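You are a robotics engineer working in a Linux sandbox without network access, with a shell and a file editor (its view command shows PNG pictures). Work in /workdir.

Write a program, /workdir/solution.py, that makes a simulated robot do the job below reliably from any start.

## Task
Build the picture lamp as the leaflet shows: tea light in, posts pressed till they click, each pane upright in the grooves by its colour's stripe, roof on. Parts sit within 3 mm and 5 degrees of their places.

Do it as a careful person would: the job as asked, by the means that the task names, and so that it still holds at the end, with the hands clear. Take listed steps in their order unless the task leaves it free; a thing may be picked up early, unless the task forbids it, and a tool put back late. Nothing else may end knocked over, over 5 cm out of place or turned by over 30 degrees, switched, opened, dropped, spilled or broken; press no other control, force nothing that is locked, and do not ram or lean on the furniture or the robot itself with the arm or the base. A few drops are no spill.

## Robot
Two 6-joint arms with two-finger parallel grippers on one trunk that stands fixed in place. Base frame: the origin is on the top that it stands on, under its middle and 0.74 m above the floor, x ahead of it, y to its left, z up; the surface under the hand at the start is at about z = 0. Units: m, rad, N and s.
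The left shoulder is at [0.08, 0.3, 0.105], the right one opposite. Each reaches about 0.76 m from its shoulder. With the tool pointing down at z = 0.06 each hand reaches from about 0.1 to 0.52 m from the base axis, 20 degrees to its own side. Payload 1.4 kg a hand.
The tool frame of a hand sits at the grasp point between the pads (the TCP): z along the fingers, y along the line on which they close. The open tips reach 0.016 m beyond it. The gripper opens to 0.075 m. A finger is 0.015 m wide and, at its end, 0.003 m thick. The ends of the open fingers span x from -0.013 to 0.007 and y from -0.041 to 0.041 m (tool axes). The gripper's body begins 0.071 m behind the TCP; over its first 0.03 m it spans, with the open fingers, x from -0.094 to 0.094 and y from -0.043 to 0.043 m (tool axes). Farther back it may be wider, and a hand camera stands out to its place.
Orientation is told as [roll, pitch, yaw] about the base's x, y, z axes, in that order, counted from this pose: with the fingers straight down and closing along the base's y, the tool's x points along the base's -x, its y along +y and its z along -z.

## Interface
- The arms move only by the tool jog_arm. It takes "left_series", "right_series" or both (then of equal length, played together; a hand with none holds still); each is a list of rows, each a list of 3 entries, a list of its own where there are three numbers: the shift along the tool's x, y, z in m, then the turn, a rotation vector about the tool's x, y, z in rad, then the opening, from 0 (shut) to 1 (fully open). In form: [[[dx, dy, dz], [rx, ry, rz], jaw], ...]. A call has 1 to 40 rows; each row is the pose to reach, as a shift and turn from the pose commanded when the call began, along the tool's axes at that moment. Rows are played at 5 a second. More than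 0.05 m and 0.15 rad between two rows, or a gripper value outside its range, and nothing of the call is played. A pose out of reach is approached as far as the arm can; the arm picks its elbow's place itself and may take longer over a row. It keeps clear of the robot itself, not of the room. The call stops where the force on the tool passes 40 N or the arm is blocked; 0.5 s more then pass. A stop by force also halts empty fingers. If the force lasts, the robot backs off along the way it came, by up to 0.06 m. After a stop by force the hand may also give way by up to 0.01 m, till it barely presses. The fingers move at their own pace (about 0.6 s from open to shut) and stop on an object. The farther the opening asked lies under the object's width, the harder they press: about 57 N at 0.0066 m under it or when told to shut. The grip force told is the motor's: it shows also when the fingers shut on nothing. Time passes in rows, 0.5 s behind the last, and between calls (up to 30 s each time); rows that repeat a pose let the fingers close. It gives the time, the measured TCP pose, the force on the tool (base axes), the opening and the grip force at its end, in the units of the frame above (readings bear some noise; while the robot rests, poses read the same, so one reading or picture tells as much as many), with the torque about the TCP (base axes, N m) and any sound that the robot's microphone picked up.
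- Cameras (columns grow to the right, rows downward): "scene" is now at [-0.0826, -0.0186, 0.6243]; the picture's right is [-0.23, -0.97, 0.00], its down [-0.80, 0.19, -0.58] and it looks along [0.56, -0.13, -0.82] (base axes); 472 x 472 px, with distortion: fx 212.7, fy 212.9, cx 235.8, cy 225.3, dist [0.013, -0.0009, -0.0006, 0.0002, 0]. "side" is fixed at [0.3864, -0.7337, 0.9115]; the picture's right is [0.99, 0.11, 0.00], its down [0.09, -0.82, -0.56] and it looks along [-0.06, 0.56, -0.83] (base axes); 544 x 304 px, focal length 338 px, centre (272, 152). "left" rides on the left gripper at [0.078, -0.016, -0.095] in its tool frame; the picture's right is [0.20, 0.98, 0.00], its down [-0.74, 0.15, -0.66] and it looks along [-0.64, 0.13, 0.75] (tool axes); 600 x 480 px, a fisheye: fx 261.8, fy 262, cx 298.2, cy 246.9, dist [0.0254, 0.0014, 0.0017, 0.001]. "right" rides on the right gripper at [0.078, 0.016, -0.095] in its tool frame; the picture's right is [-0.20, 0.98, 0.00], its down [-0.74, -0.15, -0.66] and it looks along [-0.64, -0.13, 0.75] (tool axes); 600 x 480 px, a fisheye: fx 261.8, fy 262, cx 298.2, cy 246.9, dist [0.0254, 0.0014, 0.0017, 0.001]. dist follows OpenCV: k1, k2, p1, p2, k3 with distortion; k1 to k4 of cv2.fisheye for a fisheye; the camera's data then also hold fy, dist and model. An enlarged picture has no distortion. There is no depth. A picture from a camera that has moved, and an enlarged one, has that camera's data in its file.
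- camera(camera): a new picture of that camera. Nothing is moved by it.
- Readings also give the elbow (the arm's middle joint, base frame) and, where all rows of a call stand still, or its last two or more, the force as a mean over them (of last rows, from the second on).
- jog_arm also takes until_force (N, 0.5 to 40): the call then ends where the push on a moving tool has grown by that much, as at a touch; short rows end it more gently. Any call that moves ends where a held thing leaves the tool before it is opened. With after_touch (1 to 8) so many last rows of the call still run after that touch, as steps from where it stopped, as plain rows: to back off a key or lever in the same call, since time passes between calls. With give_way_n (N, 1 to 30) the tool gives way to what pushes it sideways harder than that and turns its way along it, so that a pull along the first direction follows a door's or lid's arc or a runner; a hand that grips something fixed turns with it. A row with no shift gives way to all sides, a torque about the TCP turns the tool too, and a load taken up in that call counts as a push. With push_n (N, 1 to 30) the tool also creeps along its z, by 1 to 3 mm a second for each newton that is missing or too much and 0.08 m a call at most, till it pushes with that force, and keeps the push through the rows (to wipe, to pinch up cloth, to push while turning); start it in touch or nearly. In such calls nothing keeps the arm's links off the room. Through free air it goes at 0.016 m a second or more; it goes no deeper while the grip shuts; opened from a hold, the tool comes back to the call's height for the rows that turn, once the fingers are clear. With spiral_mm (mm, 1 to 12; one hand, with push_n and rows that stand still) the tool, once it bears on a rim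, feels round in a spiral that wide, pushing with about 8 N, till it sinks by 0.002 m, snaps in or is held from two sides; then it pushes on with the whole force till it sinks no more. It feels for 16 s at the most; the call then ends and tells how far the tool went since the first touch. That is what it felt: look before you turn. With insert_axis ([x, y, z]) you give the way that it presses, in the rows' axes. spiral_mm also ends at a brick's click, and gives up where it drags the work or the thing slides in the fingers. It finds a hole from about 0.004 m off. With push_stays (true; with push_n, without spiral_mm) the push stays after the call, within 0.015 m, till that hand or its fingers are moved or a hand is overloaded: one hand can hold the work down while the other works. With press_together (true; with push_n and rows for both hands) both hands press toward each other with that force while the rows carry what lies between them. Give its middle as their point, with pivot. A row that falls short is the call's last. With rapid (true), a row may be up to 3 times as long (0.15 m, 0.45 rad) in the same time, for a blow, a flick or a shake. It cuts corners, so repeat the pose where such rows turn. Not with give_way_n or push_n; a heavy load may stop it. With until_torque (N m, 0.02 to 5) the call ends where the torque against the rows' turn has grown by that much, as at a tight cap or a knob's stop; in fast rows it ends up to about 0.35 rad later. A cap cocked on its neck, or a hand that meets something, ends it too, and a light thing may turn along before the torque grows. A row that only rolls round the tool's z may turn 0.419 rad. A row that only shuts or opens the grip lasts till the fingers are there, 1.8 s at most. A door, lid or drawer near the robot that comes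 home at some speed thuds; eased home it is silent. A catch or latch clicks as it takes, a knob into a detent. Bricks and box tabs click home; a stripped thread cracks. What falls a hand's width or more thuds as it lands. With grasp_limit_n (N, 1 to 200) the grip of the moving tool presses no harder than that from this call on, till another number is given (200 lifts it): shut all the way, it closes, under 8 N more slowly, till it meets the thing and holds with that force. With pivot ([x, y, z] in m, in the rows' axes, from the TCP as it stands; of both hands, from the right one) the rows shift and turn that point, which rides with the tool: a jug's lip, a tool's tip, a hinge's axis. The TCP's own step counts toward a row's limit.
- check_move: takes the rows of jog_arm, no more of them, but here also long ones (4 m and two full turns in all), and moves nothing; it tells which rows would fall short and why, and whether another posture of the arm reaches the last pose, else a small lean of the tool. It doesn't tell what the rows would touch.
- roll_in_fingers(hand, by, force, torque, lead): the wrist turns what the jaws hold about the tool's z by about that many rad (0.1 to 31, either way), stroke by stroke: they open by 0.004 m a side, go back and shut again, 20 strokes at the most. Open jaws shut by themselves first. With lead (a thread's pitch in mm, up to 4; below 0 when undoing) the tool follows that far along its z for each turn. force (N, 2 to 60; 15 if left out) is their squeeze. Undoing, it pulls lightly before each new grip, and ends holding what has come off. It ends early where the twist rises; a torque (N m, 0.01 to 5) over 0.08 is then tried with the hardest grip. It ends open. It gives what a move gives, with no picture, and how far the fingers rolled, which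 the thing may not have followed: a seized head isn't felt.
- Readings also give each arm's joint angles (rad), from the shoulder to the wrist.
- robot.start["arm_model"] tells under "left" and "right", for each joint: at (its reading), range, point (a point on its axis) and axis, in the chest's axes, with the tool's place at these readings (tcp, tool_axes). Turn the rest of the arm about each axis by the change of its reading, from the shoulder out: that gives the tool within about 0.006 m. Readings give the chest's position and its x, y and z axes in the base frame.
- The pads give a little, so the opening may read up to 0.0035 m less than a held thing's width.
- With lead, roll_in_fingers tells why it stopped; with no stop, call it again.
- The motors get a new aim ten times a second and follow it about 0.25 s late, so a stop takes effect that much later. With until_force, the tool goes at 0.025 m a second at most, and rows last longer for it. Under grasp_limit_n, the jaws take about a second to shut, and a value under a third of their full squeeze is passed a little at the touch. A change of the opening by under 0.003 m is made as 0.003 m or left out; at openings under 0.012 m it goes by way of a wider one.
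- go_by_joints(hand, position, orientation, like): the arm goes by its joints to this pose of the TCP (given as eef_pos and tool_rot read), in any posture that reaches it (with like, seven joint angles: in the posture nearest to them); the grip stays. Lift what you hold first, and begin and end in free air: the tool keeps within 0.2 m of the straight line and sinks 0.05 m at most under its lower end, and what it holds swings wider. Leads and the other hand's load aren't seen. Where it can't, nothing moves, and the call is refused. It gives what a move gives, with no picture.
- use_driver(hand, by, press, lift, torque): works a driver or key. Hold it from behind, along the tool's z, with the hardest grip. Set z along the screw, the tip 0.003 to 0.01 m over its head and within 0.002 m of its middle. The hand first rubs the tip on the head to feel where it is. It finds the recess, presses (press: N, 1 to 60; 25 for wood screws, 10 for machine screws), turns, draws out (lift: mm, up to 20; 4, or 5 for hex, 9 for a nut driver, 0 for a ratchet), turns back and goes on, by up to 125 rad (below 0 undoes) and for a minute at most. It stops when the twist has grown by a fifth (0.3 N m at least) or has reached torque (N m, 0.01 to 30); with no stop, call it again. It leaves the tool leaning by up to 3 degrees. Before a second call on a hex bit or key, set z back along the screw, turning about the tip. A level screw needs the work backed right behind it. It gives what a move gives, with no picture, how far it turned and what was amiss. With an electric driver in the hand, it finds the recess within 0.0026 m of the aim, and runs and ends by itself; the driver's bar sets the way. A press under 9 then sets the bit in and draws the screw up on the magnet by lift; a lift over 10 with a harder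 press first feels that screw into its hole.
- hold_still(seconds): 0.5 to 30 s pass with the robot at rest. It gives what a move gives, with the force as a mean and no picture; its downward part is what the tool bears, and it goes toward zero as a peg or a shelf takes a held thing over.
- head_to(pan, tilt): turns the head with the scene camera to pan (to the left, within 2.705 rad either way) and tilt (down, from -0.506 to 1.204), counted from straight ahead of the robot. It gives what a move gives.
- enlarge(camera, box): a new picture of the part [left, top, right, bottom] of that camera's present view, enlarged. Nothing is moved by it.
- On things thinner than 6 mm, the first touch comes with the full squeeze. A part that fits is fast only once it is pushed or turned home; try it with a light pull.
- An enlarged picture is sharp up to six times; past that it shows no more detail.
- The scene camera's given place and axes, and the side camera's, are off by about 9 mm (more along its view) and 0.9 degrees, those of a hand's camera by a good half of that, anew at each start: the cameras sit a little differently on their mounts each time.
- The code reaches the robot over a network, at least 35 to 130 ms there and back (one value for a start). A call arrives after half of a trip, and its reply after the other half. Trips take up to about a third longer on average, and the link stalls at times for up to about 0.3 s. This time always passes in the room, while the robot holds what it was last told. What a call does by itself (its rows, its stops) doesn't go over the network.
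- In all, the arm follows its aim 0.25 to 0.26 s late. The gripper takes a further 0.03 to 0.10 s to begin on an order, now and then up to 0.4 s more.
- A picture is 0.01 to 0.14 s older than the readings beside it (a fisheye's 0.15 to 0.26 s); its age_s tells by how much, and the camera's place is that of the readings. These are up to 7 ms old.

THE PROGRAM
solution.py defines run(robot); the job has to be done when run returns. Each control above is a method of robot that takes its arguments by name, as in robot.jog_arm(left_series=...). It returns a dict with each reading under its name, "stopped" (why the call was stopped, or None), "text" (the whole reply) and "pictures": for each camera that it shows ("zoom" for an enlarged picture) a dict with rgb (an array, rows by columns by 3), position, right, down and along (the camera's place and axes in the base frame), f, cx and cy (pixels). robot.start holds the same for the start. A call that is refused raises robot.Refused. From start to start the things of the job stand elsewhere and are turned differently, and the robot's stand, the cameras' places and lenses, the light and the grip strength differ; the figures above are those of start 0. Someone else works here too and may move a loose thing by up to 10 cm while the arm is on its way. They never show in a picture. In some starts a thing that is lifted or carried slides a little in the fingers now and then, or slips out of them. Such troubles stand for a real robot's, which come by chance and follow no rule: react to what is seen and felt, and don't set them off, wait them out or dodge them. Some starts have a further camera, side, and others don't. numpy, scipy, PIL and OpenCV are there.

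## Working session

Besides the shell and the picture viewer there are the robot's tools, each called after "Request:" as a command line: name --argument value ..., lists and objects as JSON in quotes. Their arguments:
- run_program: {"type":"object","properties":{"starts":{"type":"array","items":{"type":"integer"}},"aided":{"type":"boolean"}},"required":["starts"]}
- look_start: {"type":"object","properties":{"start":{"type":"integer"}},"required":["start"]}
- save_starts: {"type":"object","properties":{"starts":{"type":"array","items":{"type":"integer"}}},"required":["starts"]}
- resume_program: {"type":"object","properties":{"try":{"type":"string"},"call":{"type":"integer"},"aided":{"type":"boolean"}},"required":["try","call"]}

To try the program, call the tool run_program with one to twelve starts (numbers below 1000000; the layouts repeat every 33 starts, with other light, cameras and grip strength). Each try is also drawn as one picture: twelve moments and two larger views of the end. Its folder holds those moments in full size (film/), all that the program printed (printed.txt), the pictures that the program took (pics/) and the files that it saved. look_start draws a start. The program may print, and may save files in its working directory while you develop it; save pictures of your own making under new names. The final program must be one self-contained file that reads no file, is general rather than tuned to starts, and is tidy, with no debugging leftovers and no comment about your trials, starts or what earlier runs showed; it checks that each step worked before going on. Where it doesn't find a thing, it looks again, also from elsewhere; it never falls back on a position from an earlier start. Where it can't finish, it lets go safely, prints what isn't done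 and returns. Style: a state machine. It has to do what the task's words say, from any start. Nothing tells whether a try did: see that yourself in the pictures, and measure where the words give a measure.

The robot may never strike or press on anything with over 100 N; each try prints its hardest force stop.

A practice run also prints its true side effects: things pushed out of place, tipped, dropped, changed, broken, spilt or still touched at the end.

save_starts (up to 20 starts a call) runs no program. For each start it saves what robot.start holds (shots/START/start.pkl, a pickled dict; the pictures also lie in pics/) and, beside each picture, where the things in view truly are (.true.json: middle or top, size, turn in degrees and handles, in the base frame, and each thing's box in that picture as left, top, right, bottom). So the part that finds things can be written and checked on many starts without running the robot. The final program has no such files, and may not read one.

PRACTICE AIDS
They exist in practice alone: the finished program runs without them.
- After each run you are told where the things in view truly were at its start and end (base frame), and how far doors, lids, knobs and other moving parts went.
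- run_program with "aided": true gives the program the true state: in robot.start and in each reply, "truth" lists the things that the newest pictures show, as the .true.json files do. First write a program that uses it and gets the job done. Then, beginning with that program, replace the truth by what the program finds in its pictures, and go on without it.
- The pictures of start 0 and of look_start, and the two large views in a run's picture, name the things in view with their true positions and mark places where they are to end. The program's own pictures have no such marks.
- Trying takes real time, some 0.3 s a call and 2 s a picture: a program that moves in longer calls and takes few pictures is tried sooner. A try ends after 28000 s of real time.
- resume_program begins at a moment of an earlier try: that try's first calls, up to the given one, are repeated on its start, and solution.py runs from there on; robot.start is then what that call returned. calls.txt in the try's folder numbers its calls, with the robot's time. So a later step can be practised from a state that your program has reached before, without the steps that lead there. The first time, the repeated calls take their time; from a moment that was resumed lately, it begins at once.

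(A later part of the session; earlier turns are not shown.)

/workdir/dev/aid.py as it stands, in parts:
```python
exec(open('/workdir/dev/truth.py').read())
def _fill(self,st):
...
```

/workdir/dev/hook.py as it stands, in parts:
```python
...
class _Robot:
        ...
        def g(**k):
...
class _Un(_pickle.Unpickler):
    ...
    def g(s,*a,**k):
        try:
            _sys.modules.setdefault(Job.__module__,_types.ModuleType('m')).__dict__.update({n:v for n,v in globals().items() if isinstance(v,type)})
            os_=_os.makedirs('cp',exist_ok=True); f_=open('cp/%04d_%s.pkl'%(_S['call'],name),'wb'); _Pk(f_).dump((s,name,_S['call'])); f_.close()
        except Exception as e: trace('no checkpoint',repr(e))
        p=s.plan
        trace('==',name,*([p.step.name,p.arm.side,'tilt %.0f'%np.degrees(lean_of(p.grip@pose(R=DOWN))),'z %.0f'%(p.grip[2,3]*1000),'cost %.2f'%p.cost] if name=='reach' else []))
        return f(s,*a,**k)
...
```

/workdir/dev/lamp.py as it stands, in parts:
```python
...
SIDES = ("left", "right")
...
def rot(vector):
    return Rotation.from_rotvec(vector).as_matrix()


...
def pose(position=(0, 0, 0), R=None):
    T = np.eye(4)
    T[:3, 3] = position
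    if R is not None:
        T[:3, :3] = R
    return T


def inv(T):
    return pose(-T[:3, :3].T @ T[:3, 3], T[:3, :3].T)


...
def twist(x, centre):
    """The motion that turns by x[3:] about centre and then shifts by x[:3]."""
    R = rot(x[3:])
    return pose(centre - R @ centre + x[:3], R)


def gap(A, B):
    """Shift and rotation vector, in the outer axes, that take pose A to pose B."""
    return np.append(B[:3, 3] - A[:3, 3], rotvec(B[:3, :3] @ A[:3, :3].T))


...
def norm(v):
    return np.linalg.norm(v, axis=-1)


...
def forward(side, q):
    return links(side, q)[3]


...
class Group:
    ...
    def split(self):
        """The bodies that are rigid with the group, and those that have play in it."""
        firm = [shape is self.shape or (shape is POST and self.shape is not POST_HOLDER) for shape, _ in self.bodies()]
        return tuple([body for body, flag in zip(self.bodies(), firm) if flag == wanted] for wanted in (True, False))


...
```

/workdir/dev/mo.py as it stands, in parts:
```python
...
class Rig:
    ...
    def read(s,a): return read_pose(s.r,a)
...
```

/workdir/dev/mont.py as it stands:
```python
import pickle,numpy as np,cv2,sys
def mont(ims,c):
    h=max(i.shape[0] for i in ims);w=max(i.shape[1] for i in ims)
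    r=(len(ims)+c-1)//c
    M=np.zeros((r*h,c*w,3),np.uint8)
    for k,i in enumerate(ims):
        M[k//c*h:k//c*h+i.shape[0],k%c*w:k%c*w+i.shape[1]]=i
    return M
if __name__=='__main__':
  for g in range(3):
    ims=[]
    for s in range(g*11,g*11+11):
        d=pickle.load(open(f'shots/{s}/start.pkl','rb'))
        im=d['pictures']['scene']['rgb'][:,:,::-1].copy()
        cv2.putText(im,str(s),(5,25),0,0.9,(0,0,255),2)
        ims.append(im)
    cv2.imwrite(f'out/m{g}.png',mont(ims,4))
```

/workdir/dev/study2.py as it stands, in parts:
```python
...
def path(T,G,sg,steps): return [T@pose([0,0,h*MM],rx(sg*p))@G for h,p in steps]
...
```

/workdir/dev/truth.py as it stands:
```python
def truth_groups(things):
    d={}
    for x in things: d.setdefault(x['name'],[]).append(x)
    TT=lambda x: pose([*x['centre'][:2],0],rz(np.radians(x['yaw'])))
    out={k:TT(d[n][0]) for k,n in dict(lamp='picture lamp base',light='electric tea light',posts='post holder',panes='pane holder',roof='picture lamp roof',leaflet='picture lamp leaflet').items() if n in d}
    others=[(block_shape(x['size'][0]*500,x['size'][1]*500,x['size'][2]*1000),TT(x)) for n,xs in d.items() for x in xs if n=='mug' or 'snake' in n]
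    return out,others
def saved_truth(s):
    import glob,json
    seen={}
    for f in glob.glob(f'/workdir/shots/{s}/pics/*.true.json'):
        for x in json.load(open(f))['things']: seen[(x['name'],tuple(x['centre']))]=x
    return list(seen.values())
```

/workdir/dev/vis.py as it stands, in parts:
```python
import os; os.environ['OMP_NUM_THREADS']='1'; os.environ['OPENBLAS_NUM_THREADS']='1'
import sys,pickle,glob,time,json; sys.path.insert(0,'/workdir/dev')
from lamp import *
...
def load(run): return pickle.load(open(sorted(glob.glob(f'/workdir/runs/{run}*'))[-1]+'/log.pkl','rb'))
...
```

```bash
cd /workdir && grep -v "  fit\|  kf\|jog" runs/023_start26/trace.txt | cut -c1-190 | head -150
```

```text
    0 c000 == prepare
   10 c004 == survey
   10 c004 == choose
   10 c004 == sight_lamp
   16 c006 == reach tea light right tilt 10 z 25 cost 0.31
   22 c011 == grasp
   29 c015 == carry
   34 c018 watch [ 0.4 -0.4 45.7] rot [ 0.1 -4.5  0.3] F [-5.2 -0.7 -1.4] lag [ 1.4  0.7 -0. ] inhand [ -0.9  -0.4   0.5 | -0.0  0.5 -0.2] open 37.1
   34 c018 == line_up
   37 c021 watch [ 1.5  0.1 14.8] rot [ 0.1 -5.  -0.1] F [ 1.8 -0.9  1.5] lag [0.7 0.1 0.1] inhand [ -1.0  -0.4   0.5 |  0.0  0.6 -0.2] open 37.1
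   40 c024 watch [ 2.2 -0.   9.8] rot [ 0.2 -5.2 -0.1] F [-0.3  0.9  2.3] lag [-0.2  0.2 -0.6] inhand [ -1.0  -0.4   0.5 | -0.0  0.5 -0.2] open 37.1
   40 c024 == enter
   41 c027 watch [1.7 0.1 4.7] rot [ 0.2 -5.1 -0. ] F [ 0.  -0.5  2. ] lag [ 0.4 -0.7 -0.1] inhand [ -1.0  -0.4   0.5 | -0.1  0.5 -0.2] open 37.1
   45 c031 watch [1.7 0.3 1.9] rot [ 0.1 -5.8 -0. ] F [0.1 1.2 2. ] lag [-2.5  0.5 -0.4] inhand [ -0.8  -0.4   0.5 | -0.1  0.5 -0.2] open 37.1
   49 c035 watch [ 2.1  0.  -0.1] rot [ 0.1 -1.1 -0.2] F [-5.7 -0.9 -1.5] lag [-1.6 -1.   0.4] inhand [ -1.1  -0.5   0.5 |  0.1 -0.1 -0.2] open 37.1
   49 c035 == lower
   52 c038 watch [1.5 0.5 0.5] rot [-0.1  0.1 -0. ] F [-2.2 -1.4  0.6] lag [-1.4 -0.5 -0.5] inhand [ -0.8  -0.4   0.5 | -0.0  0.5 -0.2] open 37.1
   52 c038 == set_down
   54 c041 watch [ 1.4  0.5 -1.1] rot [-0.1 -0.  -0. ] F [-2.  -0.3  0.9] lag [-1.6 -0.7  0. ] inhand [ -0.8  -0.4   0.5 | -0.0  0.5 -0.2] open 37.1
   54 c041 == release
   58 c043 == inspect
   58 c045 inspect tea light 0.7446043165467626 [ -0.6   1.1  -0.0 |  0.1  0.1  0.3]
   58 c045 == choose
   58 c045 == reach post 4 right tilt 37 z 94 cost 0.36
   65 c050 == grasp
   72 c055 == carry
   75 c058 watch [ 2.4  0.5 46.7] rot [-11.5 -10.9  -0.1] F [ 3.3 -2.3  1.3] lag [-0.9  0.1  1.2] inhand [ -1.1   0.2  -0.4 | -0.2 -0.5 -0.3] open 15.0
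   75 c058 == line_up
   79 c061 watch [ 3.7 -0.5 19.8] rot [-11.3 -10.7  -0. ] F [ 2.8 -0.7  1.5] lag [ 0.2 -0.8  0.2] inhand [ -0.6   0.1  -0.7 | -0.1 -0.2 -0.2] open 15.0
   81 c064 watch [ 2.6 -1.3 14.5] rot [-11.4 -10.7  -0.2] F [ 0.1 -0.2  2. ] lag [-1.1 -0.4 -1.8] inhand [ -0.5   0.1  -0.9 | -0.1 -0.0 -0.2] open 15.0
   81 c064 == enter
   83 c067 watch [ 2.2 -1.2  8.1] rot [-11.4 -10.9   0.1] F [1.1 0.2 1.5] lag [-0.4 -1.4 -0.1] inhand [ -0.2   0.2  -1.1 | -0.2  0.3 -0.2] open 15.0
   90 c074 watch [ 1.  -0.6  7.1] rot [-11.9 -12.    0.1] F [-0.5 -0.4  2.7] lag [-1.9  0.2 -4.1] inhand [ -0.5  -0.1  -0.8 | -0.1 -0.0 -0.3] open 15.0
   94 c078 watch [ 1.1 -0.2  1.2] rot [-0.8  0.1  0.1] F [-4.3  3.4 -1.5] lag [-0.3  0.4 -1.3] inhand [ -0.5  -0.2  -0.8 |  0.1 -0.0 -0.2] open 15.0
   94 c078 == lower
   97 c081 watch [ 0.1 -0.3  2.1] rot [-0.2  0.3  0.1] F [0.2 0.2 1.6] lag [-0.4 -0.1 -1.8] inhand [ -0.2  -0.1  -1.1 | -0.0  0.2 -0.3] open 15.0
   97 c081 == press_home
   99 c084 watch [ 1.1 -0.4  0.3] rot [-0.1  0.   0.2] F [-4.1  2.5  2.9] lag [-4.   0.9 -5.9] inhand [ -0.5  -0.2  -0.8 |  0.0 -0.0 -0.3] open 15.0
  101 c087 watch [ 1.2 -0.5  0.2] rot [ 0.2 -0.4  0.1] F [ 0.1 -0.8 15. ] lag [-11.8   4.  -16.4] inhand [ -0.5  -0.3  -0.8 |  0.0 -0.0 -0.3] open 15.0
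  103 c090 watch [ 0.7 -0.4  0.2] rot [ 0.5 -0.1  0.1] F [-0.7  0.4 16.3] lag [-13.6   4.1 -18.3] inhand [ -0.0  -0.1  -1.2 | -0.0  0.3 -0.3] open 15.0
  105 c093 watch [ 0.4 -0.1 -0.7] rot [0.2 0.8 0.4] F [-3.3  1.8 18.6] lag [-18.5   4.6 -22.1] inhand [  1.1  -0.7  -2.1 |  0.1  1.2 -0.5] open 15.0
  106 c096 watch [-0.5 -0.  -0.6] rot [-0.1  0.9  0.2] F [ 4.1 -2.5  5.6] lag [-2.3  0.7 -2.9] inhand [  2.5  -0.3  -3.2 | -0.0  2.3 -0.3] open 15.0
  106 c096 == release
  110 c098 == inspect
  110 c100 inspect post 4 0.8913043478260869 [ -0.1  -0.2   0.3 | -0.1 -0.1 -1.0]
  110 c100 == choose
  110 c100 == reach post 1 right tilt 44 z 94 cost 0.51
  118 c105 == grasp
  124 c109 == carry
  127 c112 watch [ 1.2  1.5 45.2] rot [-10.9 -10.4   0.2] F [ 4.1 -1.3  1.6] lag [-0.4 -0.6  3.4] inhand [ -0.2  -0.1  -1.8 |  0.3 -0.2  0.0] open 15.0
  127 c112 == line_up
  131 c115 watch [ 2.9 -1.6 19.1] rot [-11.4 -11.4  -0.1] F [ 1.9 -0.4  1.2] lag [ 0.5  0.1 -0.4] inhand [ -0.2  -0.2  -1.8 |  0.4 -0.2  0.1] open 15.0
  134 c118 watch [ 3.  -1.8 14.1] rot [-11.5 -11.1  -0.1] F [-0.4  0.7  2.2] lag [-0.3 -0.4 -1. ] inhand [  0.2  -0.1  -2.2 |  0.4  0.1  0.0] open 15.0
  134 c118 == enter
  136 c121 watch [ 2.6 -1.7  9. ] rot [-11.4 -11.2  -0. ] F [-0.5  0.9  2.7] lag [-0.1 -1.1 -0.6] inhand [  0.2  -0.1  -2.2 |  0.3  0.1  0.1] open 15.0
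  143 c128 watch [-0.1 -0.4  6.5] rot [-12.2 -11.6  -0.1] F [-0.  -0.4  1.6] lag [-1.2  0.3 -3.6] inhand [  0.2  -0.1  -2.2 |  0.2  0.1 -0.0] open 15.0
  146 c132 watch [ 0.5 -0.5  1.8] rot [-0.5  0.2 -0.4] F [-5.1  2.2  0.3] lag [-0.3 -0.1 -1.4] inhand [  0.1  -0.2  -2.1 |  0.4  0.1  0.1] open 15.0
  146 c132 == lower
  149 c135 watch [ 0.4 -0.5  1.8] rot [-0.4  0.1 -0.2] F [ 1.9 -0.4  6.2] lag [-0.5 -0.6 -1.8] inhand [  0.1  -0.2  -2.1 |  0.4  0.1  0.0] open 15.0
  149 c135 == press_home
  151 c138 watch [ 0.5 -0.6  1.7] rot [-0.3 -0.2 -0.3] F [ 0.1 -0.5  8.9] lag [-0.5 -0.1 -3.4] inhand [  0.1  -0.2  -2.1 |  0.4  0.1  0.1] open 15.0
  154 c141 watch [ 0.5 -0.5  1.7] rot [-0.1 -0.2 -0.2] F [-1.7  0.9  8.8] lag [-3.7 -0.4 -7.9] inhand [  0.1  -0.2  -2.1 |  0.4  0.1  0.0] open 15.0
  156 c144 watch [ 1.9 -0.7  1.6] rot [-0.1 -0.6 -0.6] F [-6.7  1.9 13.7] lag [-11.    0.5 -16.6] inhand [  0.2  -0.3  -2.2 |  0.5  0.1 -0.0] open 15.0
  158 c147 watch [ 1.  -0.3  0.6] rot [ 0.1  0.2 -0.4] F [-6.9  1.7 19.5] lag [-22.    2.8 -26.5] inhand [  1.5  -0.5  -3.5 |  0.5  1.2 -0.0] open 15.0
  160 c150 watch [-0.3 -0.1  0.6] rot [ 0.   0.7 -0.4] F [-3.7  0.4  6. ] lag [-2.1  0.9 -4.9] inhand [  2.5  -0.3  -4.6 |  0.5  2.1  0.0] open 15.0
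  160 c150 == release
  164 c152 == inspect
  164 c154 inspect post 1 0.8385826771653543 [ -2.9   0.1   2.1 | -0.2 -0.5 -1.1]
  164 c154 == choose
  164 c154 == reach post 3 left tilt 20 z 94 cost 0.44
  178 c160 == grasp
  184 c164 == carry
  188 c167 watch [-3.   1.5 46.3] rot [ 12.2 -11.8   1.1] F [2.2 1.9 1.8] lag [1.6 0.6 1.3] inhand [ -3.0  -0.2   0.7 |  0.2 -1.3  0.1] open 15.2
  188 c167 == line_up
  192 c170 watch [ 1.4  1.6 20.5] rot [ 11.5 -10.5  -0. ] F [ 0.3 -1.3  2.1] lag [ 0.3 -0.2 -1.3] inhand [ -1.7  -0.3   0.2 |  0.2 -0.4  0.0] open 15.2
  194 c173 watch [ 1.7  1.8 12.4] rot [ 11.4 -11.1  -0.1] F [-0.4 -1.3 -0.6] lag [ 0.9 -0.1  0.5] inhand [ -1.6  -0.3   0.2 |  0.2 -0.4 -0.0] open 15.2
  194 c173 == enter
  197 c177 watch [1.8 2.9 8.3] rot [ 11.4 -11.2   0. ] F [-0.2 -0.7  2.7] lag [ 0.7 -0.4 -1. ] inhand [ -1.6  -0.3   0.2 |  0.2 -0.4  0.0] open 15.2
  202 c182 watch [0.5 0.7 5.6] rot [ 11.9 -11.7  -0.1] F [-0.9  0.3  3. ] lag [-1.  -2.5 -1.5] inhand [ -1.6  -0.2   0.2 |  0.2 -0.3  0.1] open 15.2
  206 c186 watch [0.1 0.3 1.7] rot [0.3 0.2 0.1] F [-3.9 -2.2 -1.7] lag [ 0.5  0.9 -0.7] inhand [ -1.5  -0.1   0.2 |  0.2 -0.3  0.1] open 15.2
  206 c186 == lower
  209 c189 watch [0.1 0.2 1.7] rot [-0.1 -0.  -0.1] F [ 2.6 -0.1  3.6] lag [ 0.2 -0.6 -1.6] inhand [ -1.5  -0.1   0.1 |  0.2 -0.3  0.1] open 15.2
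  209 c189 == press_home
  212 c192 watch [0.2 0.  1.5] rot [ 0.  -0.3 -0.1] F [1.2 0.4 8.2] lag [ 0.6  0.2 -3. ] inhand [ -1.5  -0.1   0.2 |  0.2 -0.3  0.1] open 15.2
  214 c195 watch [0.2 0.1 1.5] rot [-0.1 -0.1 -0.1] F [-1.4 -2.5  9. ] lag [-0.8 -0.2 -4.6] inhand [ -1.5  -0.1   0.2 |  0.2 -0.3  0.1] open 15.2
  216 c198 watch [0.2 0.1 1.3] rot [ 0.  -0.2 -0.1] F [-2.2 -1.3 16.2] lag [-4.5 -2.9 -8. ] inhand [ -1.5  -0.1   0.2 |  0.2 -0.3  0.1] open 15.2
  218 c201 watch [-0.2  0.2  1.2] rot [ 0.1 -0.2  0.1] F [-1.7 -0.2 20.1] lag [ -7.6  -5.  -10.3] inhand [ -1.2  -0.1   0.1 |  0.2 -0.1  0.0] open 15.2
  220 c204 watch [-0.1 -0.   0.2] rot [-0.  -0.1  0.1] F [-1.7 -1.2 21.2] lag [-11.1  -6.  -10.9] inhand [ -1.0  -0.1  -0.0 |  0.1 -0.0  0.1] open 15.2
  222 c207 watch [ 0.1 -0.   0.5] rot [ 0.  -0.1  0. ] F [-1.3 -1.6  1.9] lag [-0.7 -1.  -2.7] inhand [ -1.1  -0.1   0.0 |  0.1 -0.1  0.0] open 15.2
  222 c207 == release
  226 c209 == inspect
  226 c211 inspect post 3 0.7704918032786885 [ -0.1  -0.3  -0.8 | -0.0 -0.4  1.7]
  226 c211 == choose
  226 c211 == reach post 2 left tilt 20 z 94 cost 0.13
  234 c216 == grasp
  240 c220 == carry
  245 c223 watch [ 2.6  6.5 46.7] rot [ 12.3 -11.9   0.2] F [-0.3  0.7  0.6] lag [ 0.2 -2.6  0.6] inhand [ -3.3  -0.2   0.3 |  0.1 -1.3 -0.0] open 15.2
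  245 c223 == line_up
  250 c226 watch [ 0.4  3.  18.6] rot [ 11.7 -10.7  -0. ] F [-0.3 -0.5  2.4] lag [ 1.2 -0.1 -0. ] inhand [ -2.4  -0.2   0.0 |  0.1 -0.7 -0.0] open 15.2
  252 c229 watch [ 2.2  1.8 12.7] rot [ 11.3 -10.6  -0.1] F [ 0.7 -0.6  2.2] lag [-0.3 -0.2  0.2] inhand [ -1.9  -0.3  -0.1 |  0.2 -0.4 -0.0] open 15.2
  252 c229 == enter
  254 c232 watch [1.4 1.4 6.7] rot [ 11.3 -10.5  -0.2] F [3.6 0.8 2.7] lag [0.2 0.6 1.2] inhand [ -1.8  -0.3  -0.2 |  0.2 -0.3  0.0] open 15.2
  259 c237 watch [0.1 0.5 5.4] rot [ 12.1 -11.5   0.2] F [ 2.1 -0.6  1.8] lag [-1.7 -1.5 -0.1] inhand [ -1.3  -0.3  -0.4 |  0.1  0.0 -0.0] open 15.2
  263 c241 watch [0.2 0.2 1.1] rot [0.3 0.1 0.4] F [-3.2 -2.  -1.6] lag [0.3 0.5 0.7] inhand [ -1.4  -0.2  -0.3 |  0.1 -0.1  0.0] open 15.2
  263 c241 == lower
  266 c244 watch [0.1 0.2 0.9] rot [ 0.3 -0.   0.4] F [2.6 0.6 5.6] lag [-0.1  0.8 -0.9] inhand [ -1.4  -0.1  -0.3 |  0.1 -0.1  0.0] open 15.2
  266 c244 == press_home
  268 c247 watch [0.2 0.3 0.9] rot [ 0.3 -0.   0.4] F [-3.3 -1.4  2.7] lag [ 1.1  1.1 -1.1] inhand [ -1.4  -0.1  -0.3 |  0.1 -0.1  0.1] open 15.2
  270 c250 watch [0.3 0.2 0.6] rot [ 0.3 -0.2  0.1] F [-0.1 -0.3 17.6] lag [-5.2 -0.6 -5.3] inhand [ -1.5  -0.1  -0.3 |  0.1 -0.2  0.1] open 15.2
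  272 c253 watch [0.2 0.2 0.8] rot [ 0.3 -0.2  0.1] F [ 1.2  0.2 15.9] lag [-5.9 -0.6 -5.3] inhand [ -1.4  -0.1  -0.3 |  0.1 -0.1  0.1] open 15.2
  275 c256 watch [ 0.1  0.1 -0.2] rot [ 0.1 -0.   0.2] F [-0.9 -0.6 16.8] lag [-6.5 -1.2 -5.9] inhand [ -1.4  -0.1  -0.3 |  0.1 -0.1  0.1] open 15.2
  277 c259 watch [ 0.2 -0.1 -0.1] rot [ 0.1 -0.1  0.2] F [ 2.2 -1.1  2.7] lag [-0.9  0.8 -1. ] inhand [ -1.4  -0.0  -0.3 |  0.1 -0.2  0.1] open 15.2
  277 c259 == release
  281 c261 == inspect
  281 c263 inspect post 2 0.756198347107438 [ -0.3  -0.4  -1.3 |  0.0 -0.7  2.0]
  281 c263 == choose
  281 c263 == reach yellow pane right tilt 30 z 64 cost 0.87
  296 c269 == grasp
  302 c274 == carry
  307 c277 watch [  5.4   6.5 134.9] rot [ 2.  -6.  -0.8] F [ 0.3 -0.5  0.8] lag [0.9 1.  1.4] inhand [ -0.4  -0.0  -0.2 |  0.3 -0.2  0.3] open 1.9
  307 c277 == line_up
  311 c280 watch [  2.9  -1.5 108. ] rot [-0.6 -5.5 -0.1] F [1.1 0.9 1.7] lag [-0.3  0.9  1. ] inhand [ -0.4  -0.0  -0.2 |  0.3 -0.2  0.2] open 1.9
  313 c283 watch [  1.8  -2.  101.6] rot [-0.5 -5.3  0.3] F [ 0.1 -0.  -1.5] lag [-0.5  1.2  1.1] inhand [ -0.4  -0.0  -0.2 |  0.3 -0.2  0.2] open 1.9
  315 c286 watch [  2.3   0.5 102. ] rot [ 0.  -5.5 -0.1] F [1.  3.7 1.9] lag [-0.2 -0.4 -0.3] inhand [ -0.4  -0.0  -0.2 |  0.3 -0.2  0.2] open 1.9
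  315 c286 == enter
  317 c289 watch [ 2.3 -0.7 96. ] rot [-0.2 -5.7 -0. ] F [0.5 4.2 2.5] lag [-0.2  0.5  0. ] inhand [ -0.7  -0.1  -0.0 |  0.3 -0.5  0.1] open 1.9
  320 c293 watch [ 0.3 -0.3 95. ] rot [-0.1 -5.3 -0. ] F [1.4 3.4 2.6] lag [-0.8  0.  -0.3] inhand [ -0.7  -0.1  -0.0 |  0.3 -0.5  0.1] open 1.9
  324 c297 watch [ 0.6  0.2 86.5] rot [-0.2 -0.3  0.1] F [-0.   1.7  1.8] lag [-0.4 -0.  -0.9] inhand [ -0.7  -0.1  -0.0 |  0.3 -0.5  0.1] open 1.9
  324 c297 == lower
  327 c300 watch [ 0.9  0.3 56.6] rot [-0.2 -0.1 -0. ] F [0.6 3.3 1.7] lag [-0.9 -0.2 -0.8] inhand [ -0.6  -0.1  -0.1 |  0.3 -0.5  0.2] open 1.9
  329 c303 watch [-0.2  0.3 27.5] rot [0.5 0.7 0.2] F [-1.   1.3  1.2] lag [-0.1  0.3 -0.7] inhand [ -0.0   0.5  -0.4 | -0.1  0.2  0.2] open 1.9
  332 c306 watch [-0.  -0.2  2.2] rot [0.2 0.4 0. ] F [-0.6 -0.4  1.8] lag [ 0.3 -0.3 -1.8] inhand [ -0.1   0.2  -0.4 | -0.3  0.1  0.1] open 1.9
  332 c306 == set_down
  334 c309 Traceback (most recent call last):
  File "solution.py", line 1708, in run
    _run(_S['robot'])
    ~~~~^^^^^^^^^^^^^
  File "solution.py", line 1596, in run
    state = state()
  File "solution.py", line 1691, in g
    return f(s,*a,**k)
  File "solution.py", line 1549, in set_down
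    self.watch()
    ~~~~~~~~~~^^
  File "solution.py", line 1697, in _w
    r=_watch(s,*a,**k); arm=s.plan.arm; g=gap(np.eye(4),inv(s.bench.lamp.T@s.plan.seat)@arm.held[1]); R=(s.bench.lamp.T@s.plan.seat)[:3,:3].T
  File "solution.py", line 1475, in watch
    bench.measure_load(plan.arm, bench.observe(plan.arm, bench.lamp, spot, radius=radius))
    ~~~~~~~~~~~~~~~~~~^^^^^^^^^^^^^^^^^^^^^^^^^^^^^^^^^^^^^^^^^^^^^^^^^^^^^^^^^^^^^^^^^^^^
  File "solution.py", line 1346, in measure_load
```

```bash
cd /workdir && tail -42 runs/023_start2/trace.txt | cut -c1-190; tail -50 runs/023_start16/trace.txt | cut -c1-190 | head -36
```

```text
   56 c041    kf left base chi 4.0 off [ 0.4 -0.7 -0.  -7.7  0.8 -3.7] slop [  0.9  -0.2  -1.2 | -0.1 -0.3  0.0] at [421.4 321. ] 164.0
   56 c041    fit 25 sup 0.76/162 [ -0.2   0.1  -0.0 |  0.0  0.1  0.0] sd [0.1 0.1 0.4] 
   56 c041 watch [ 1.6 -0.4 -1.2] rot [-0.2 -0.4  0. ] F [0.9 1.  3.2] lag [-0.8  0.3  0.2] inhand [ -2.6   0.4   0.8 |  0.2 -0.4  0.2] open 37.1
   56 c041 == release
   58 c042    jog left 1 {'grasp_limit_n': 200} F [0.8, -0.3, -0.6] open 0.0602 {}
   60 c043 == inspect
   60 c045    fit 26 sup 0.94/381 [ -2.6  -0.8   0.8 | -0.1 -0.2 -0.2] sd [0.  0.  0.1] 
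   60 c045    kf left base chi 2.4 off [ 0.4 -0.6  0.  -7.7  0.8 -3.6] slop [  1.3  -0.0  -1.5 |  0.0 -0.2 -0.0] at [419.3 320.8] 163.7
   60 c045    fit 27 sup 0.88/240 [ -0.2  -0.5   1.5 | -1.0 -2.4 -0.7] sd [0.1 0.1 0.3] 
   60 c045 inspect tea light 0.8791666666666667 [  0.0   0.6   1.5 |  0.3  2.6 -0.7]
   60 c045 == choose
   60 c045 == reach post 3 left tilt 20 z 94 cost 0.14
   66 c046 Traceback (most recent call last):
  File "solution.py", line 1708, in run
    _run(_S['robot'])
    ~~~~^^^^^^^^^^^^^
  File "solution.py", line 1596, in run
    state = state()
  File "solution.py", line 1691, in g
    return f(s,*a,**k)
  File "solution.py", line 1437, in reach
    pictures = self.close_in(arm, source, part @ plan.turn @ plan.grip, apply(part, plan.step.shape.box * 1.1))
  File "solution.py", line 1412, in close_in
    self.bench.bring(arm, backed(group.T @ goal, 0.09))
    ~~~~~~~~~~~~~~~~^^^^^^^^^^^^^^^^^^^^^^^^^^^^^^^^^^^
  File "solution.py", line 1289, in bring
    arm.travel(joints(arm.side, eased(arm.side, T)), self.room(arm))
    ~~~~~~~~~~^^^^^^^^^^^^^^^^^^^^^^^^^^^^^^^^^^^^^^^^^^^^^^^^^^^^^^
  File "solution.py", line 887, in travel
    self.sweep(way)
    ~~~~~~~~~~^^^^^
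  File "solution.py", line 893, in sweep
    self.go(*(forward(self.side, q) for q in angles))
    ~~~~~~~^^^^^^^^^^^^^^^^^^^^^^^^^^^^^^^^^^^^^^^^^^
  File "solution.py", line 880, in go
    self.check(self.follow([self.tool, *poses], **options), poses[-1])
    ~~~~~~~~~~^^^^^^^^^^^^^^^^^^^^^^^^^^^^^^^^^^^^^^^^^^^^^^^^^^^^^^^^
  File "solution.py", line 897, in check
    raise Setback(f"the {self.side} arm fell short: {reply['stopped'] or 'out of reach'}")
<run_path>.Setback: the left arm fell short: out of reach

   66 c046 cpu 9.544776899
   26 c015    fit 8 sup 0.89/106 [  1.7   0.1  -1.6 |  0.2  0.4 -0.0] sd [0.3 0.2 0.4] 
   26 c015    kf right tea light chi 4.9 off [ 0.5 -0.   0.2  2.4 -0.5 -0.3] slop [ -0.2  -0.4   1.5 | -0.0 -0.3 -0.0] at [ 316.5 -402.4] -39.9
   28 c016 == carry
   31 c018    fit 9 sup 0.99/352 [ -0.6   0.7   1.2 |  0.6 -0.7  0.0] sd [0.1 0.  0.1] 
   31 c019    fit 10 sup 0.92/422 [ -0.0   0.0  -0.0 |  0.2  0.2  0.0] sd [0.1 0.  0.1] 
   31 c019    kf right base chi 3.9 off [ 0.3 -0.2  0.4  2.7 -0.5 -1. ] slop [  0.6   0.0   0.2 | -0.5  0.1 -0.0] at [ 239.1 -229. ] -160.9
   31 c019    fit 11 sup 0.86/207 [ -0.0  -0.0  -0.0 |  0.1  0.1 -0.0] sd [0.2 0.2 0.2] 
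   31 c019 watch [ 2.9  0.7 45. ] rot [-0.5 -4.1 -0. ] F [3.5 0.9 1.8] lag [-0.1 -0.3 -0.7] inhand [ -0.9  -0.6   1.0 | -0.2  0.3  0.1] open 37.2
   31 c019 == line_up
   35 c022    fit 12 sup 0.99/384 [  0.5  -0.3   0.2 |  0.0 -0.0 -0.3] sd [0.1 0.  0.1] 
   35 c022    kf right base chi 2.1 off [ 0.3 -0.2  0.4  2.6 -0.5 -1.1] slop [  0.2   0.2   0.2 | -0.5  0.1  0.2] at [ 239.2 -229. ] -160.9
   35 c022    fit 13 sup 0.86/205 [  0.0   0.0   0.0 |  0.0  0.1  0.0] sd [0.2 0.2 0.2] 
   35 c022 watch [ 1.1 -0.6 15. ] rot [-0.1 -5.   0.1] F [2.2 1.5 0.6] lag [ 0.4  0.8 -0.1] inhand [ -0.9  -0.6   1.0 | -0.2  0.3  0.1] open 37.2
   37 c025    fit 14 sup 0.99/398 [ -0.1   0.2   0.1 |  0.0  0.0 -0.1] sd [0.1 0.  0.1] 
   37 c025    kf right base chi 0.4 off [ 0.3 -0.2  0.4  2.6 -0.5 -1.1] slop [  0.2   0.1   0.1 | -0.5  0.1  0.2] at [ 239.2 -229. ] -160.9
   37 c025    fit 15 sup 0.83/205 [  0.0   0.0   0.0 |  0.1  0.1  0.0] sd [0.2 0.2 0.2] 
   37 c025 watch [ 2.  -0.5 10.6] rot [-0.1 -5.1 -0. ] F [-0.5  1.5  1.4] lag [-0.   0.3 -1.6] inhand [ -1.0  -0.5   1.0 | -0.2  0.2  0.1] open 37.2
   37 c025 == enter
   38 c028    fit 16 sup 0.99/410 [ -0.3   0.8  -0.1 |  0.0  0.1  0.2] sd [0.1 0.  0.1] 
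   38 c028    kf right base chi 5.7 off [ 0.3 -0.2  0.4  2.6 -0.5 -1.1] slop [  0.4  -0.5   0.2 | -0.5  0.0  0.1] at [ 239.1 -228.8] -160.9
   38 c028    fit 17 sup 0.86/205 [ -0.0  -0.1   0.0 |  0.1  0.0 -0.0] sd [0.2 0.2 0.2] 
   38 c028 watch [ 1.9 -0.6  5.8] rot [-0.1 -5.1  0.1] F [-0.4 -0.2  1.5] lag [ 0.3 -0.3 -1.1] inhand [ -0.9  -0.6   1.0 | -0.2  0.2  0.1] open 37.2
   42 c033    fit 18 sup 0.99/407 [ -0.2  -0.6  -0.2 |  0.1  0.0 -0.1] sd [0.1 0.  0.1] 
   42 c033    kf right base chi 3.3 off [ 0.3 -0.2  0.4  2.6 -0.5 -1.2] slop [  0.5  -0.0   0.3 | -0.5  0.0  0.1] at [ 239.2 -229. ] -160.9
   42 c033    fit 19 sup 0.69/205 [ -0.0  -0.2  -0.0 | -0.1  0.0 -0.0] sd [0.3 0.2 0.3] 
   42 c033 watch [ 1.8 -0.7  2.7] rot [-0.5 -5.7  0. ] F [-0.4  0.2  3.2] lag [-3.   1.  -1.5] inhand [ -0.9  -0.8   1.0 | -0.0  0.2  0.1] open 37.2
   46 c037    fit 20 sup 0.99/391 [ -0.2  -0.1   0.1 | -0.1 -0.0 -0.0] sd [0.  0.  0.1] 
   46 c037    kf right base chi 0.2 off [ 0.2 -0.1  0.4  2.6 -0.5 -1.3] slop [  0.6   0.0   0.1 | -0.4  0.0  0.2] at [ 239.3 -229.1] -160.8
   46 c037    fit 21 sup 0.43/207 [  0.0  -0.1   0.0 |  0.0  0.0 -0.0] sd [0.4 0.3 0.3] 
   46 c037 Traceback (most recent call last):
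  File "solution.py", line 1708, in run
    _run(_S['robot'])
    ~~~~^^^^^^^^^^^^^
  File "solution.py", line 1596, in run
    state = state()
  File "solution.py", line 1691, in g
```

```bash
cd /workdir && cat > dev/errs.py <<'E'
import sys; sys.path.insert(0,'/workdir/dev')
from vis import *
exec(open('/workdir/dev/truth.py').read())
from scipy.optimize import least_squares
np.set_printoptions(precision=1)
def looks(run):
    f=open(run+'/looks.pkl','rb'); out=[]
    while True:
        try: out.append(pickle.load(f))
        except EOFError: return out
NM={'base':'lamp','post holder':'posts','pane holder':'panes','roof':'roof'}
for run in sorted(sum((glob.glob(f'/workdir/runs/{a}') for a in sys.argv[1:]),[])):
    st=int(run.split('start')[1].split('_')[0]); g,_=truth_groups(saved_truth(st%33))
    L=[l for l in looks(run) if l[1] in NM]
    for side in SIDES:
        D=[];last=None
        for s,n,q,seen,a,ld in L:
            if s==side and (last is None or norm(q-last)>0.1): D.append((q,g[NM[n]]@inv(seen),n)); last=q
        if len(D)<3: continue
        E=np.array([gap(forward(side,q),T) for q,T,n in D])
        print(run[-12:],side,len(D),'mean err',E.mean(0)[:3]*1e3,np.degrees(E.mean(0)[3:]),'sd',E.std(0)[:3]*1e3,np.degrees(E.std(0)[3:]))
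        names=sorted({n for _,_,n in D})
        for label,prior in dict(joints=[.05]*6+[1e-6]*6,tool=[1e-6]*6+[.01]*3+[.05]*3,both=[.03]*6+[.003]*3+[.05]*3).items():
            def res(x):
                r=[]
                for q,T,n in D:
                    k=12+3*names.index(n); G=g[NM[n]]
                    T=twist(np.array([x[k],x[k+1],0,0,0,x[k+2]]),G[:3,3])@T
                    r.append(gap(forward(side,q+x[:6])@pose(x[6:9],rot(x[9:12])),T)/([.001]*3+[.005]*3))
                return np.concatenate(r+[x/np.array(prior+[.0003,.0003,.005]*len(names))])
            x=least_squares(res,np.zeros(12+3*len(names)),x_scale=np.array(prior+[.0003,.0003,.005]*len(names))).x; r=res(x)[:6*len(D)].reshape(-1,6)
            print('   %-6s'%label,'q',np.degrees(x[:6]),'t',x[6:9]*1e3,np.degrees(x[9:12]),'rms',np.sqrt((r**2).mean(0))*([1]*3+[.286]*3))
E
python3 dev/errs.py '017_*' '018_*' '019_*' '021_*' '022_*' '023_*'
```

```text
/017_start16 right 19 mean err [ 0.6 -5.2 -6.5] [-2.6  1.2  2.1] sd [2.6 2.9 3.8] [1.4 1.1 0.3]
   joints q [-0.9  1.4 -0.2  1.1 -0.2 -3.5] t [ 0.  0. -0.] [ 0. -0. -0.] rms [1.8 1.8 2.  0.4 0.6 0.3]
   tool   q [-0.  0.  0.  0.  0. -0.] t [ 5.4 -4.6  4.2] [ 1.5  1.5 -2.9] rms [1.5 3.  3.1 0.8 0.9 0.6]
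   both   q [-1.7  1.4 -1.1  2.  -0.7 -0.9] t [3.3 1.3 2.7] [ 0.1 -0.4 -3.5] rms [0.7 0.9 1.4 0.5 0.4 0.3]
/017_start26 left 17 mean err [-2.3  1.3  0.2] [ 0.1 -0.2  2.8] sd [1.2 0.7 1.5] [0.6 0.3 0.3]
   joints q [-0.6 -0.7  0.7 -0.5 -1.7 -3.3] t [ 0. -0. -0.] [ 0.  0. -0.] rms [0.9 0.6 1.5 0.4 0.3 0.2]
   tool   q [ 0. -0. -0. -0. -0. -0.] t [ 1.3 -1.4 -0.8] [-1.4  0.1 -2.7] rms [1.  0.8 1.5 0.4 0.4 0.2]
   both   q [-0.7 -0.8  0.9 -1.  -1.8 -1.3] t [ 0.7 -1.9 -0.9] [ 0.2  0.3 -2.2] rms [0.9 0.6 1.5 0.3 0.3 0.2]
/017_start26 right 18 mean err [ 11.5 -17.  -12.5] [-4.6  0.3 -0.1] sd [3.6 1.7 5. ] [0.6 0.9 0.4]
   joints q [-1.4  1.1 -0.3  3.6  1.3 -0.6] t [-0.  0. -0.] [-0.  0. -0.] rms [2.6 2.1 2.2 0.6 0.5 0.5]
   tool   q [-0.  0.  0.  0.  0.  0.] t [13.1 -8.7  3.7] [1.7 3.6 1.6] rms [8.9 6.7 4.7 2.2 1.8 0.5]
   both   q [-1.5  1.2  0.9  2.5  1.7 -0.1] t [-3.2  1.4 -5. ] [-1.   0.  -1.3] rms [1.9 1.8 2.2 0.7 0.4 0.4]Traceback (most recent call last):
  File "/workdir/dev/errs.py", line 14, in <module>
    L=[l for l in looks(run) if l[1] in NM]
                  ~~~~~^^^^^
  File "/workdir/dev/errs.py", line 7, in looks
    f=open(run+'/looks.pkl','rb'); out=[]
FileNotFoundError: [Errno 2] No such file or directory: '/workdir/runs/018_start2/looks.pkl'
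```

```bash
cd /workdir && sed -i "s#    st=int(run.split#    if not os.path.exists(run+'/looks.pkl'): continue\n    st=int(run.split#" dev/errs.py && python3 dev/errs.py '018_*' '019_*' '020_*' '021_*' '022_*' '023_*' | cut -c1-150
```

```text
/020_start16 left 27 mean err [ 2.3  5.7 -8.6] [2.3 1.1 0.3] sd [2.3 4.9 4.4] [0.6 0.3 0.3]
   joints q [ 0.5  1.3 -1.1  2.5  0.3  0.3] t [-0.  0.  0.] [-0.  0. -0.] rms [1.6 4.  0.8 0.2 0.4 0.2]
   tool   q [-0.  0.  0.  0.  0. -0.] t [8.1 4.9 3.5] [-0.3  2.2 -1. ] rms [2.7 4.  4.1 0.7 0.8 0.2]
   both   q [ 0.1  0.6 -0.2  2.   0.5  0.8] t [-0.5  4.5  0.8] [-0.4  0.3 -0.8] rms [1.5 3.7 1.3 0.2 0.3 0.2]
/020_start16 right 4 mean err [-1.6 -2.1 -0.8] [-0.3  2.9  2.3] sd [0.2 0.8 0.1] [0.1 0.1 0.1]
   joints q [-0.7  2.6 -1.7  1.8 -0.5 -2.9] t [-0.  0.  0.] [ 0.  0. -0.] rms [0.4 0.8 0.3 0.1 0.  0.1]
   tool   q [ 0.  0.  0.  0. -0. -0.] t [-1.  -2.5  0.8] [ 2.5  1.2 -2.5] rms [0.1 0.7 0.2 0.1 0.  0.1]
   both   q [-0.2  0.2 -0.1  0.8  0.1 -0.5] t [-0.7  0.9  0.7] [ 1.6  1.1 -2.1] rms [0.2 0.6 0.2 0.1 0.  0. ]
/020_start26 left 23 mean err [-1.2  1.3 -0. ] [ 0.7 -0.7  2.7] sd [2.  1.  0.7] [0.9 0.8 0.2]
   joints q [-0.3 -0.9  0.9 -0.6 -1.6 -3.5] t [-0.  0. -0.] [ 0. -0. -0.] rms [1.2 1.  0.8 0.5 0.6 0.2]
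   tool   q [ 0. -0.  0.  0. -0. -0.] t [ 0.8 -0.7 -0.4] [-1.3 -0.2 -3. ] rms [1.8 1.2 0.9 0.8 0.9 0.2]
   both   q [-0.6 -0.8  1.1 -0.8 -1.8 -1.1] t [-0.4 -0.7 -1.6] [ 0.1 -0.2 -2.5] rms [1.3 0.9 0.7 0.5 0.6 0.2]
/021_start22 right 44 mean err [-1.6 -0.4 -2.6] [-1.2 -0.8 -0.2] sd [2.2 3.6 1. ] [0.2 0.3 0.2]
   joints q [ 0.5 -0.7  1.2  0.2  1.2 -1.1] t [ 0. -0. -0.] [-0.  0.  0.] rms [2.1 3.  1.1 0.2 0.3 0.2]
   tool   q [ 0. -0.  0.  0. -0. -0.] t [ 3.1  1.4 -0.7] [ 0.5  1.2 -0.6] rms [2.1 3.3 1.  0.2 0.4 0.2]
   both   q [ 0.8 -1.2  1.4 -0.1  0.7 -0.9] t [ 5.  -3.9 -1.1] [0.1 0.6 0.2] rms [1.9 2.9 0.9 0.2 0.3 0.2]
/021_start26 left 45 mean err [-3.2  2.5 -0. ] [-0.   0.2  2.6] sd [0.7 0.7 0.4] [0.6 0.7 0.1]
   joints q [-0.4 -1.1  1.  -0.4 -1.6 -3.1] t [-0.  0. -0.] [ 0.  0. -0.] rms [0.7 0.8 0.5 0.4 0.5 0.1]
   tool   q [-0. -0. -0. -0. -0. -0.] t [ 2.4 -1.6 -1.9] [-1.2  0.2 -2.4] rms [0.7 1.1 0.4 0.5 0.6 0.1]
   both   q [-1.8 -3.7  4.  -3.5 -4.6 -1.4] t [-2.8 -1.9  0.8] [ 3.7  0.9 -2.5] rms [0.8 0.5 0.7 0.2 0.2 0.1]
s/021_start9 left 48 mean err [ 4.9  7.9 -6.6] [ 3.  -0.9 -0.6] sd [1.  0.6 1.6] [0.1 0.4 0.2]
   joints q [ 0.4  0.7 -0.3  1.6 -0.8  2.1] t [-0.  0. -0.] [-0.  0. -0.] rms [1.2 0.4 0.7 0.1 0.2 0.2]
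   tool   q [-0.  0.  0.  0.  0.  0.] t [4.4 9.6 3.2] [-1.8  1.5  2.3] rms [1.  0.7 1.  0.1 0.3 0.2]
   both   q [-0.1  0.6  0.3  1.3 -0.6  1.2] t [-4.2  4.   0. ] [-0.3 -0.2  0.6] rms [0.9 0.5 0.7 0.1 0.2 0.2]
/022_start22 right 52 mean err [-1.2 -0.3 -2.3] [-1.2 -0.8 -0.2] sd [1.1 1.2 1.1] [0.1 0.2 0.3]
   joints q [ 0.4 -0.3  0.4  0.6  1.1 -1.2] t [-0.  0. -0.] [-0.  0. -0.] rms [1.2 1.3 1.2 0.2 0.2 0.3]
   tool   q [ 0.  0.  0.  0. -0. -0.] t [2.1 1.5 0.6] [ 0.2  1.2 -0.8] rms [1.1 1.1 1.1 0.1 0.3 0.2]
   both   q [ 0.2 -0.1  0.5  0.1  0.3 -0.3] t [ 0.2 -0.1 -0.3] [ 0.1  0.8 -0.8] rms [1.  1.2 1.  0.1 0.2 0.2]
/022_start32 left 50 mean err [-0.8  1.7 -0.1] [ 2.4 -0.8  0.7] sd [0.9 1.4 1.1] [0.5 0.2 0.3]
   joints q [-0.6  0.4 -0.2  0.5 -2.   1.1] t [-0. -0.  0.] [-0. -0.  0.] rms [0.9 1.3 0.7 0.4 0.2 0.1]
   tool   q [ 0.  0.  0.  0. -0.  0.] t [ 0.2  1.  -0.5] [-1.1 -1.4  1.8] rms [0.9 1.4 1.1 0.2 0.6 0.1]
   both   q [-0.2  0.3  0.   0.7 -1.2 -0. ] t [-2.1 -1.  -0.8] [-0.8 -1.   0.7] rms [0.9 1.1 0.7 0.1 0.1 0.1]
s/022_start9 left 51 mean err [ 5.5  8.1 -6.7] [ 3.  -0.9 -0.5] sd [1.1 0.8 1.5] [0.1 0.4 0.2]
   joints q [ 0.5  0.7 -0.3  1.6 -0.8  2.1] t [-0.  0. -0.] [-0.  0. -0.] rms [1.2 0.6 0.5 0.1 0.2 0.2]
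   tool   q [0. 0. 0. 0. 0. 0.] t [ 4.2 10.1  3.2] [-1.8  1.5  2.2] rms [1.  0.9 0.8 0.1 0.3 0.2]
   both   q [ 0.1  0.6  0.3  1.2 -0.4  1.2] t [-3.8  3.9 -0.1] [-0.6 -0.2  0.6] rms [1.  0.5 0.5 0.1 0.2 0.2]
/023_start16 right 4 mean err [ 0.1 -3.3 -1.6] [-1.3  2.9  2.4] sd [0.2 0.2 0.8] [0.2 0.1 0.1]
   joints q [-0.7  2.8 -1.7  1.7 -0.5 -3. ] t [-0.  0.  0.] [ 0.  0. -0.] rms [0.8 0.2 0.7 0.  0.1 0.1]
   tool   q [-0.  0.  0.  0. -0. -0.] t [ 0.3 -3.3  1.6] [ 0.7  2.9 -2.7] rms [0.3 0.2 0.8 0.1 0.  0.2]
   both   q [-0.7  0.5 -0.2  0.6 -0.1 -0.9] t [-0.5  0.   0.9] [ 0.3  2.  -2.4] rms [0.3 0.1 0.7 0.1 0.1 0.2]
s/023_start2 left 5 mean err [-1.4 -3.6 -5.5] [-2.1 -9.4  4. ] sd [2.  0.8 2.3] [0.5 0.1 0.1]
   joints q [ -0.   -6.5   8.6 -10.5   0.9  -4.3] t [ 0. -0.  0.] [-0. -0. -0.] rms [2.1 0.6 2.6 0.1 0.1 0.1]
   tool   q [-0. -0. -0. -0.  0. -0.] t [-5.  -1.2  4. ] [-6.8 -4.2 -6.7] rms [2.4 0.8 2.3 0.4 0.2 0.4]
   both   q [-0.2 -1.1  1.8 -3.1  1.8 -1.9] t [ 3.4 -1.5  0.8] [-5.5 -1.7 -4.2] rms [2.  0.6 2.4 0.3 0.1 0.3]
/023_start26 left 16 mean err [-1.5  0.7  0.4] [-0.2 -0.2  2.8] sd [2.  0.7 1.8] [0.3 0.3 0.2]
   joints q [-0.5 -0.3  0.2 -0.1 -1.4 -3.1] t [-0. -0. -0.] [-0.  0.  0.] rms [1.1 0.7 1.7 0.4 0.4 0.1]
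   tool   q [ 0.  0.  0. -0. -0. -0.] t [ 0.2 -1.6 -0.8] [-1.2  0.1 -2.6] rms [1.  0.9 1.7 0.4 0.3 0.1]
   both   q [ 0.7 -1.   1.7 -1.4 -0.4 -1.4] t [-3.4 -4.2 -2.5] [-0.4  0.7 -0.8] rms [0.7 0.6 1.7 0.3 0.3 0.1]
/023_start26 right 30 mean err [ 11.7 -15.7 -11.6] [-4.8  0.5 -0.2] sd [3.6 2.3 6.2] [0.7 1.  0.3]
   joints q [-1.3  1.6 -0.9  4.   1.5 -0.3] t [ 0.  0. -0.] [-0.  0. -0.] rms [2.6 2.5 2.4 0.5 0.2 0.3]
   tool   q [-0.  0.  0.  0.  0.  0.] t [11.8 -7.4  4.3] [2.4 3.5 1.3] rms [6.5 5.9 5.8 2.7 2.1 0.5]
   both   q [-1.5  1.5 -0.5  3.4  1.8  0.1] t [-0.1  1.6 -1.4] [-0.8  0.4 -1. ] rms [2.3 2.5 2.3 0.4 0.3 0.3]
```

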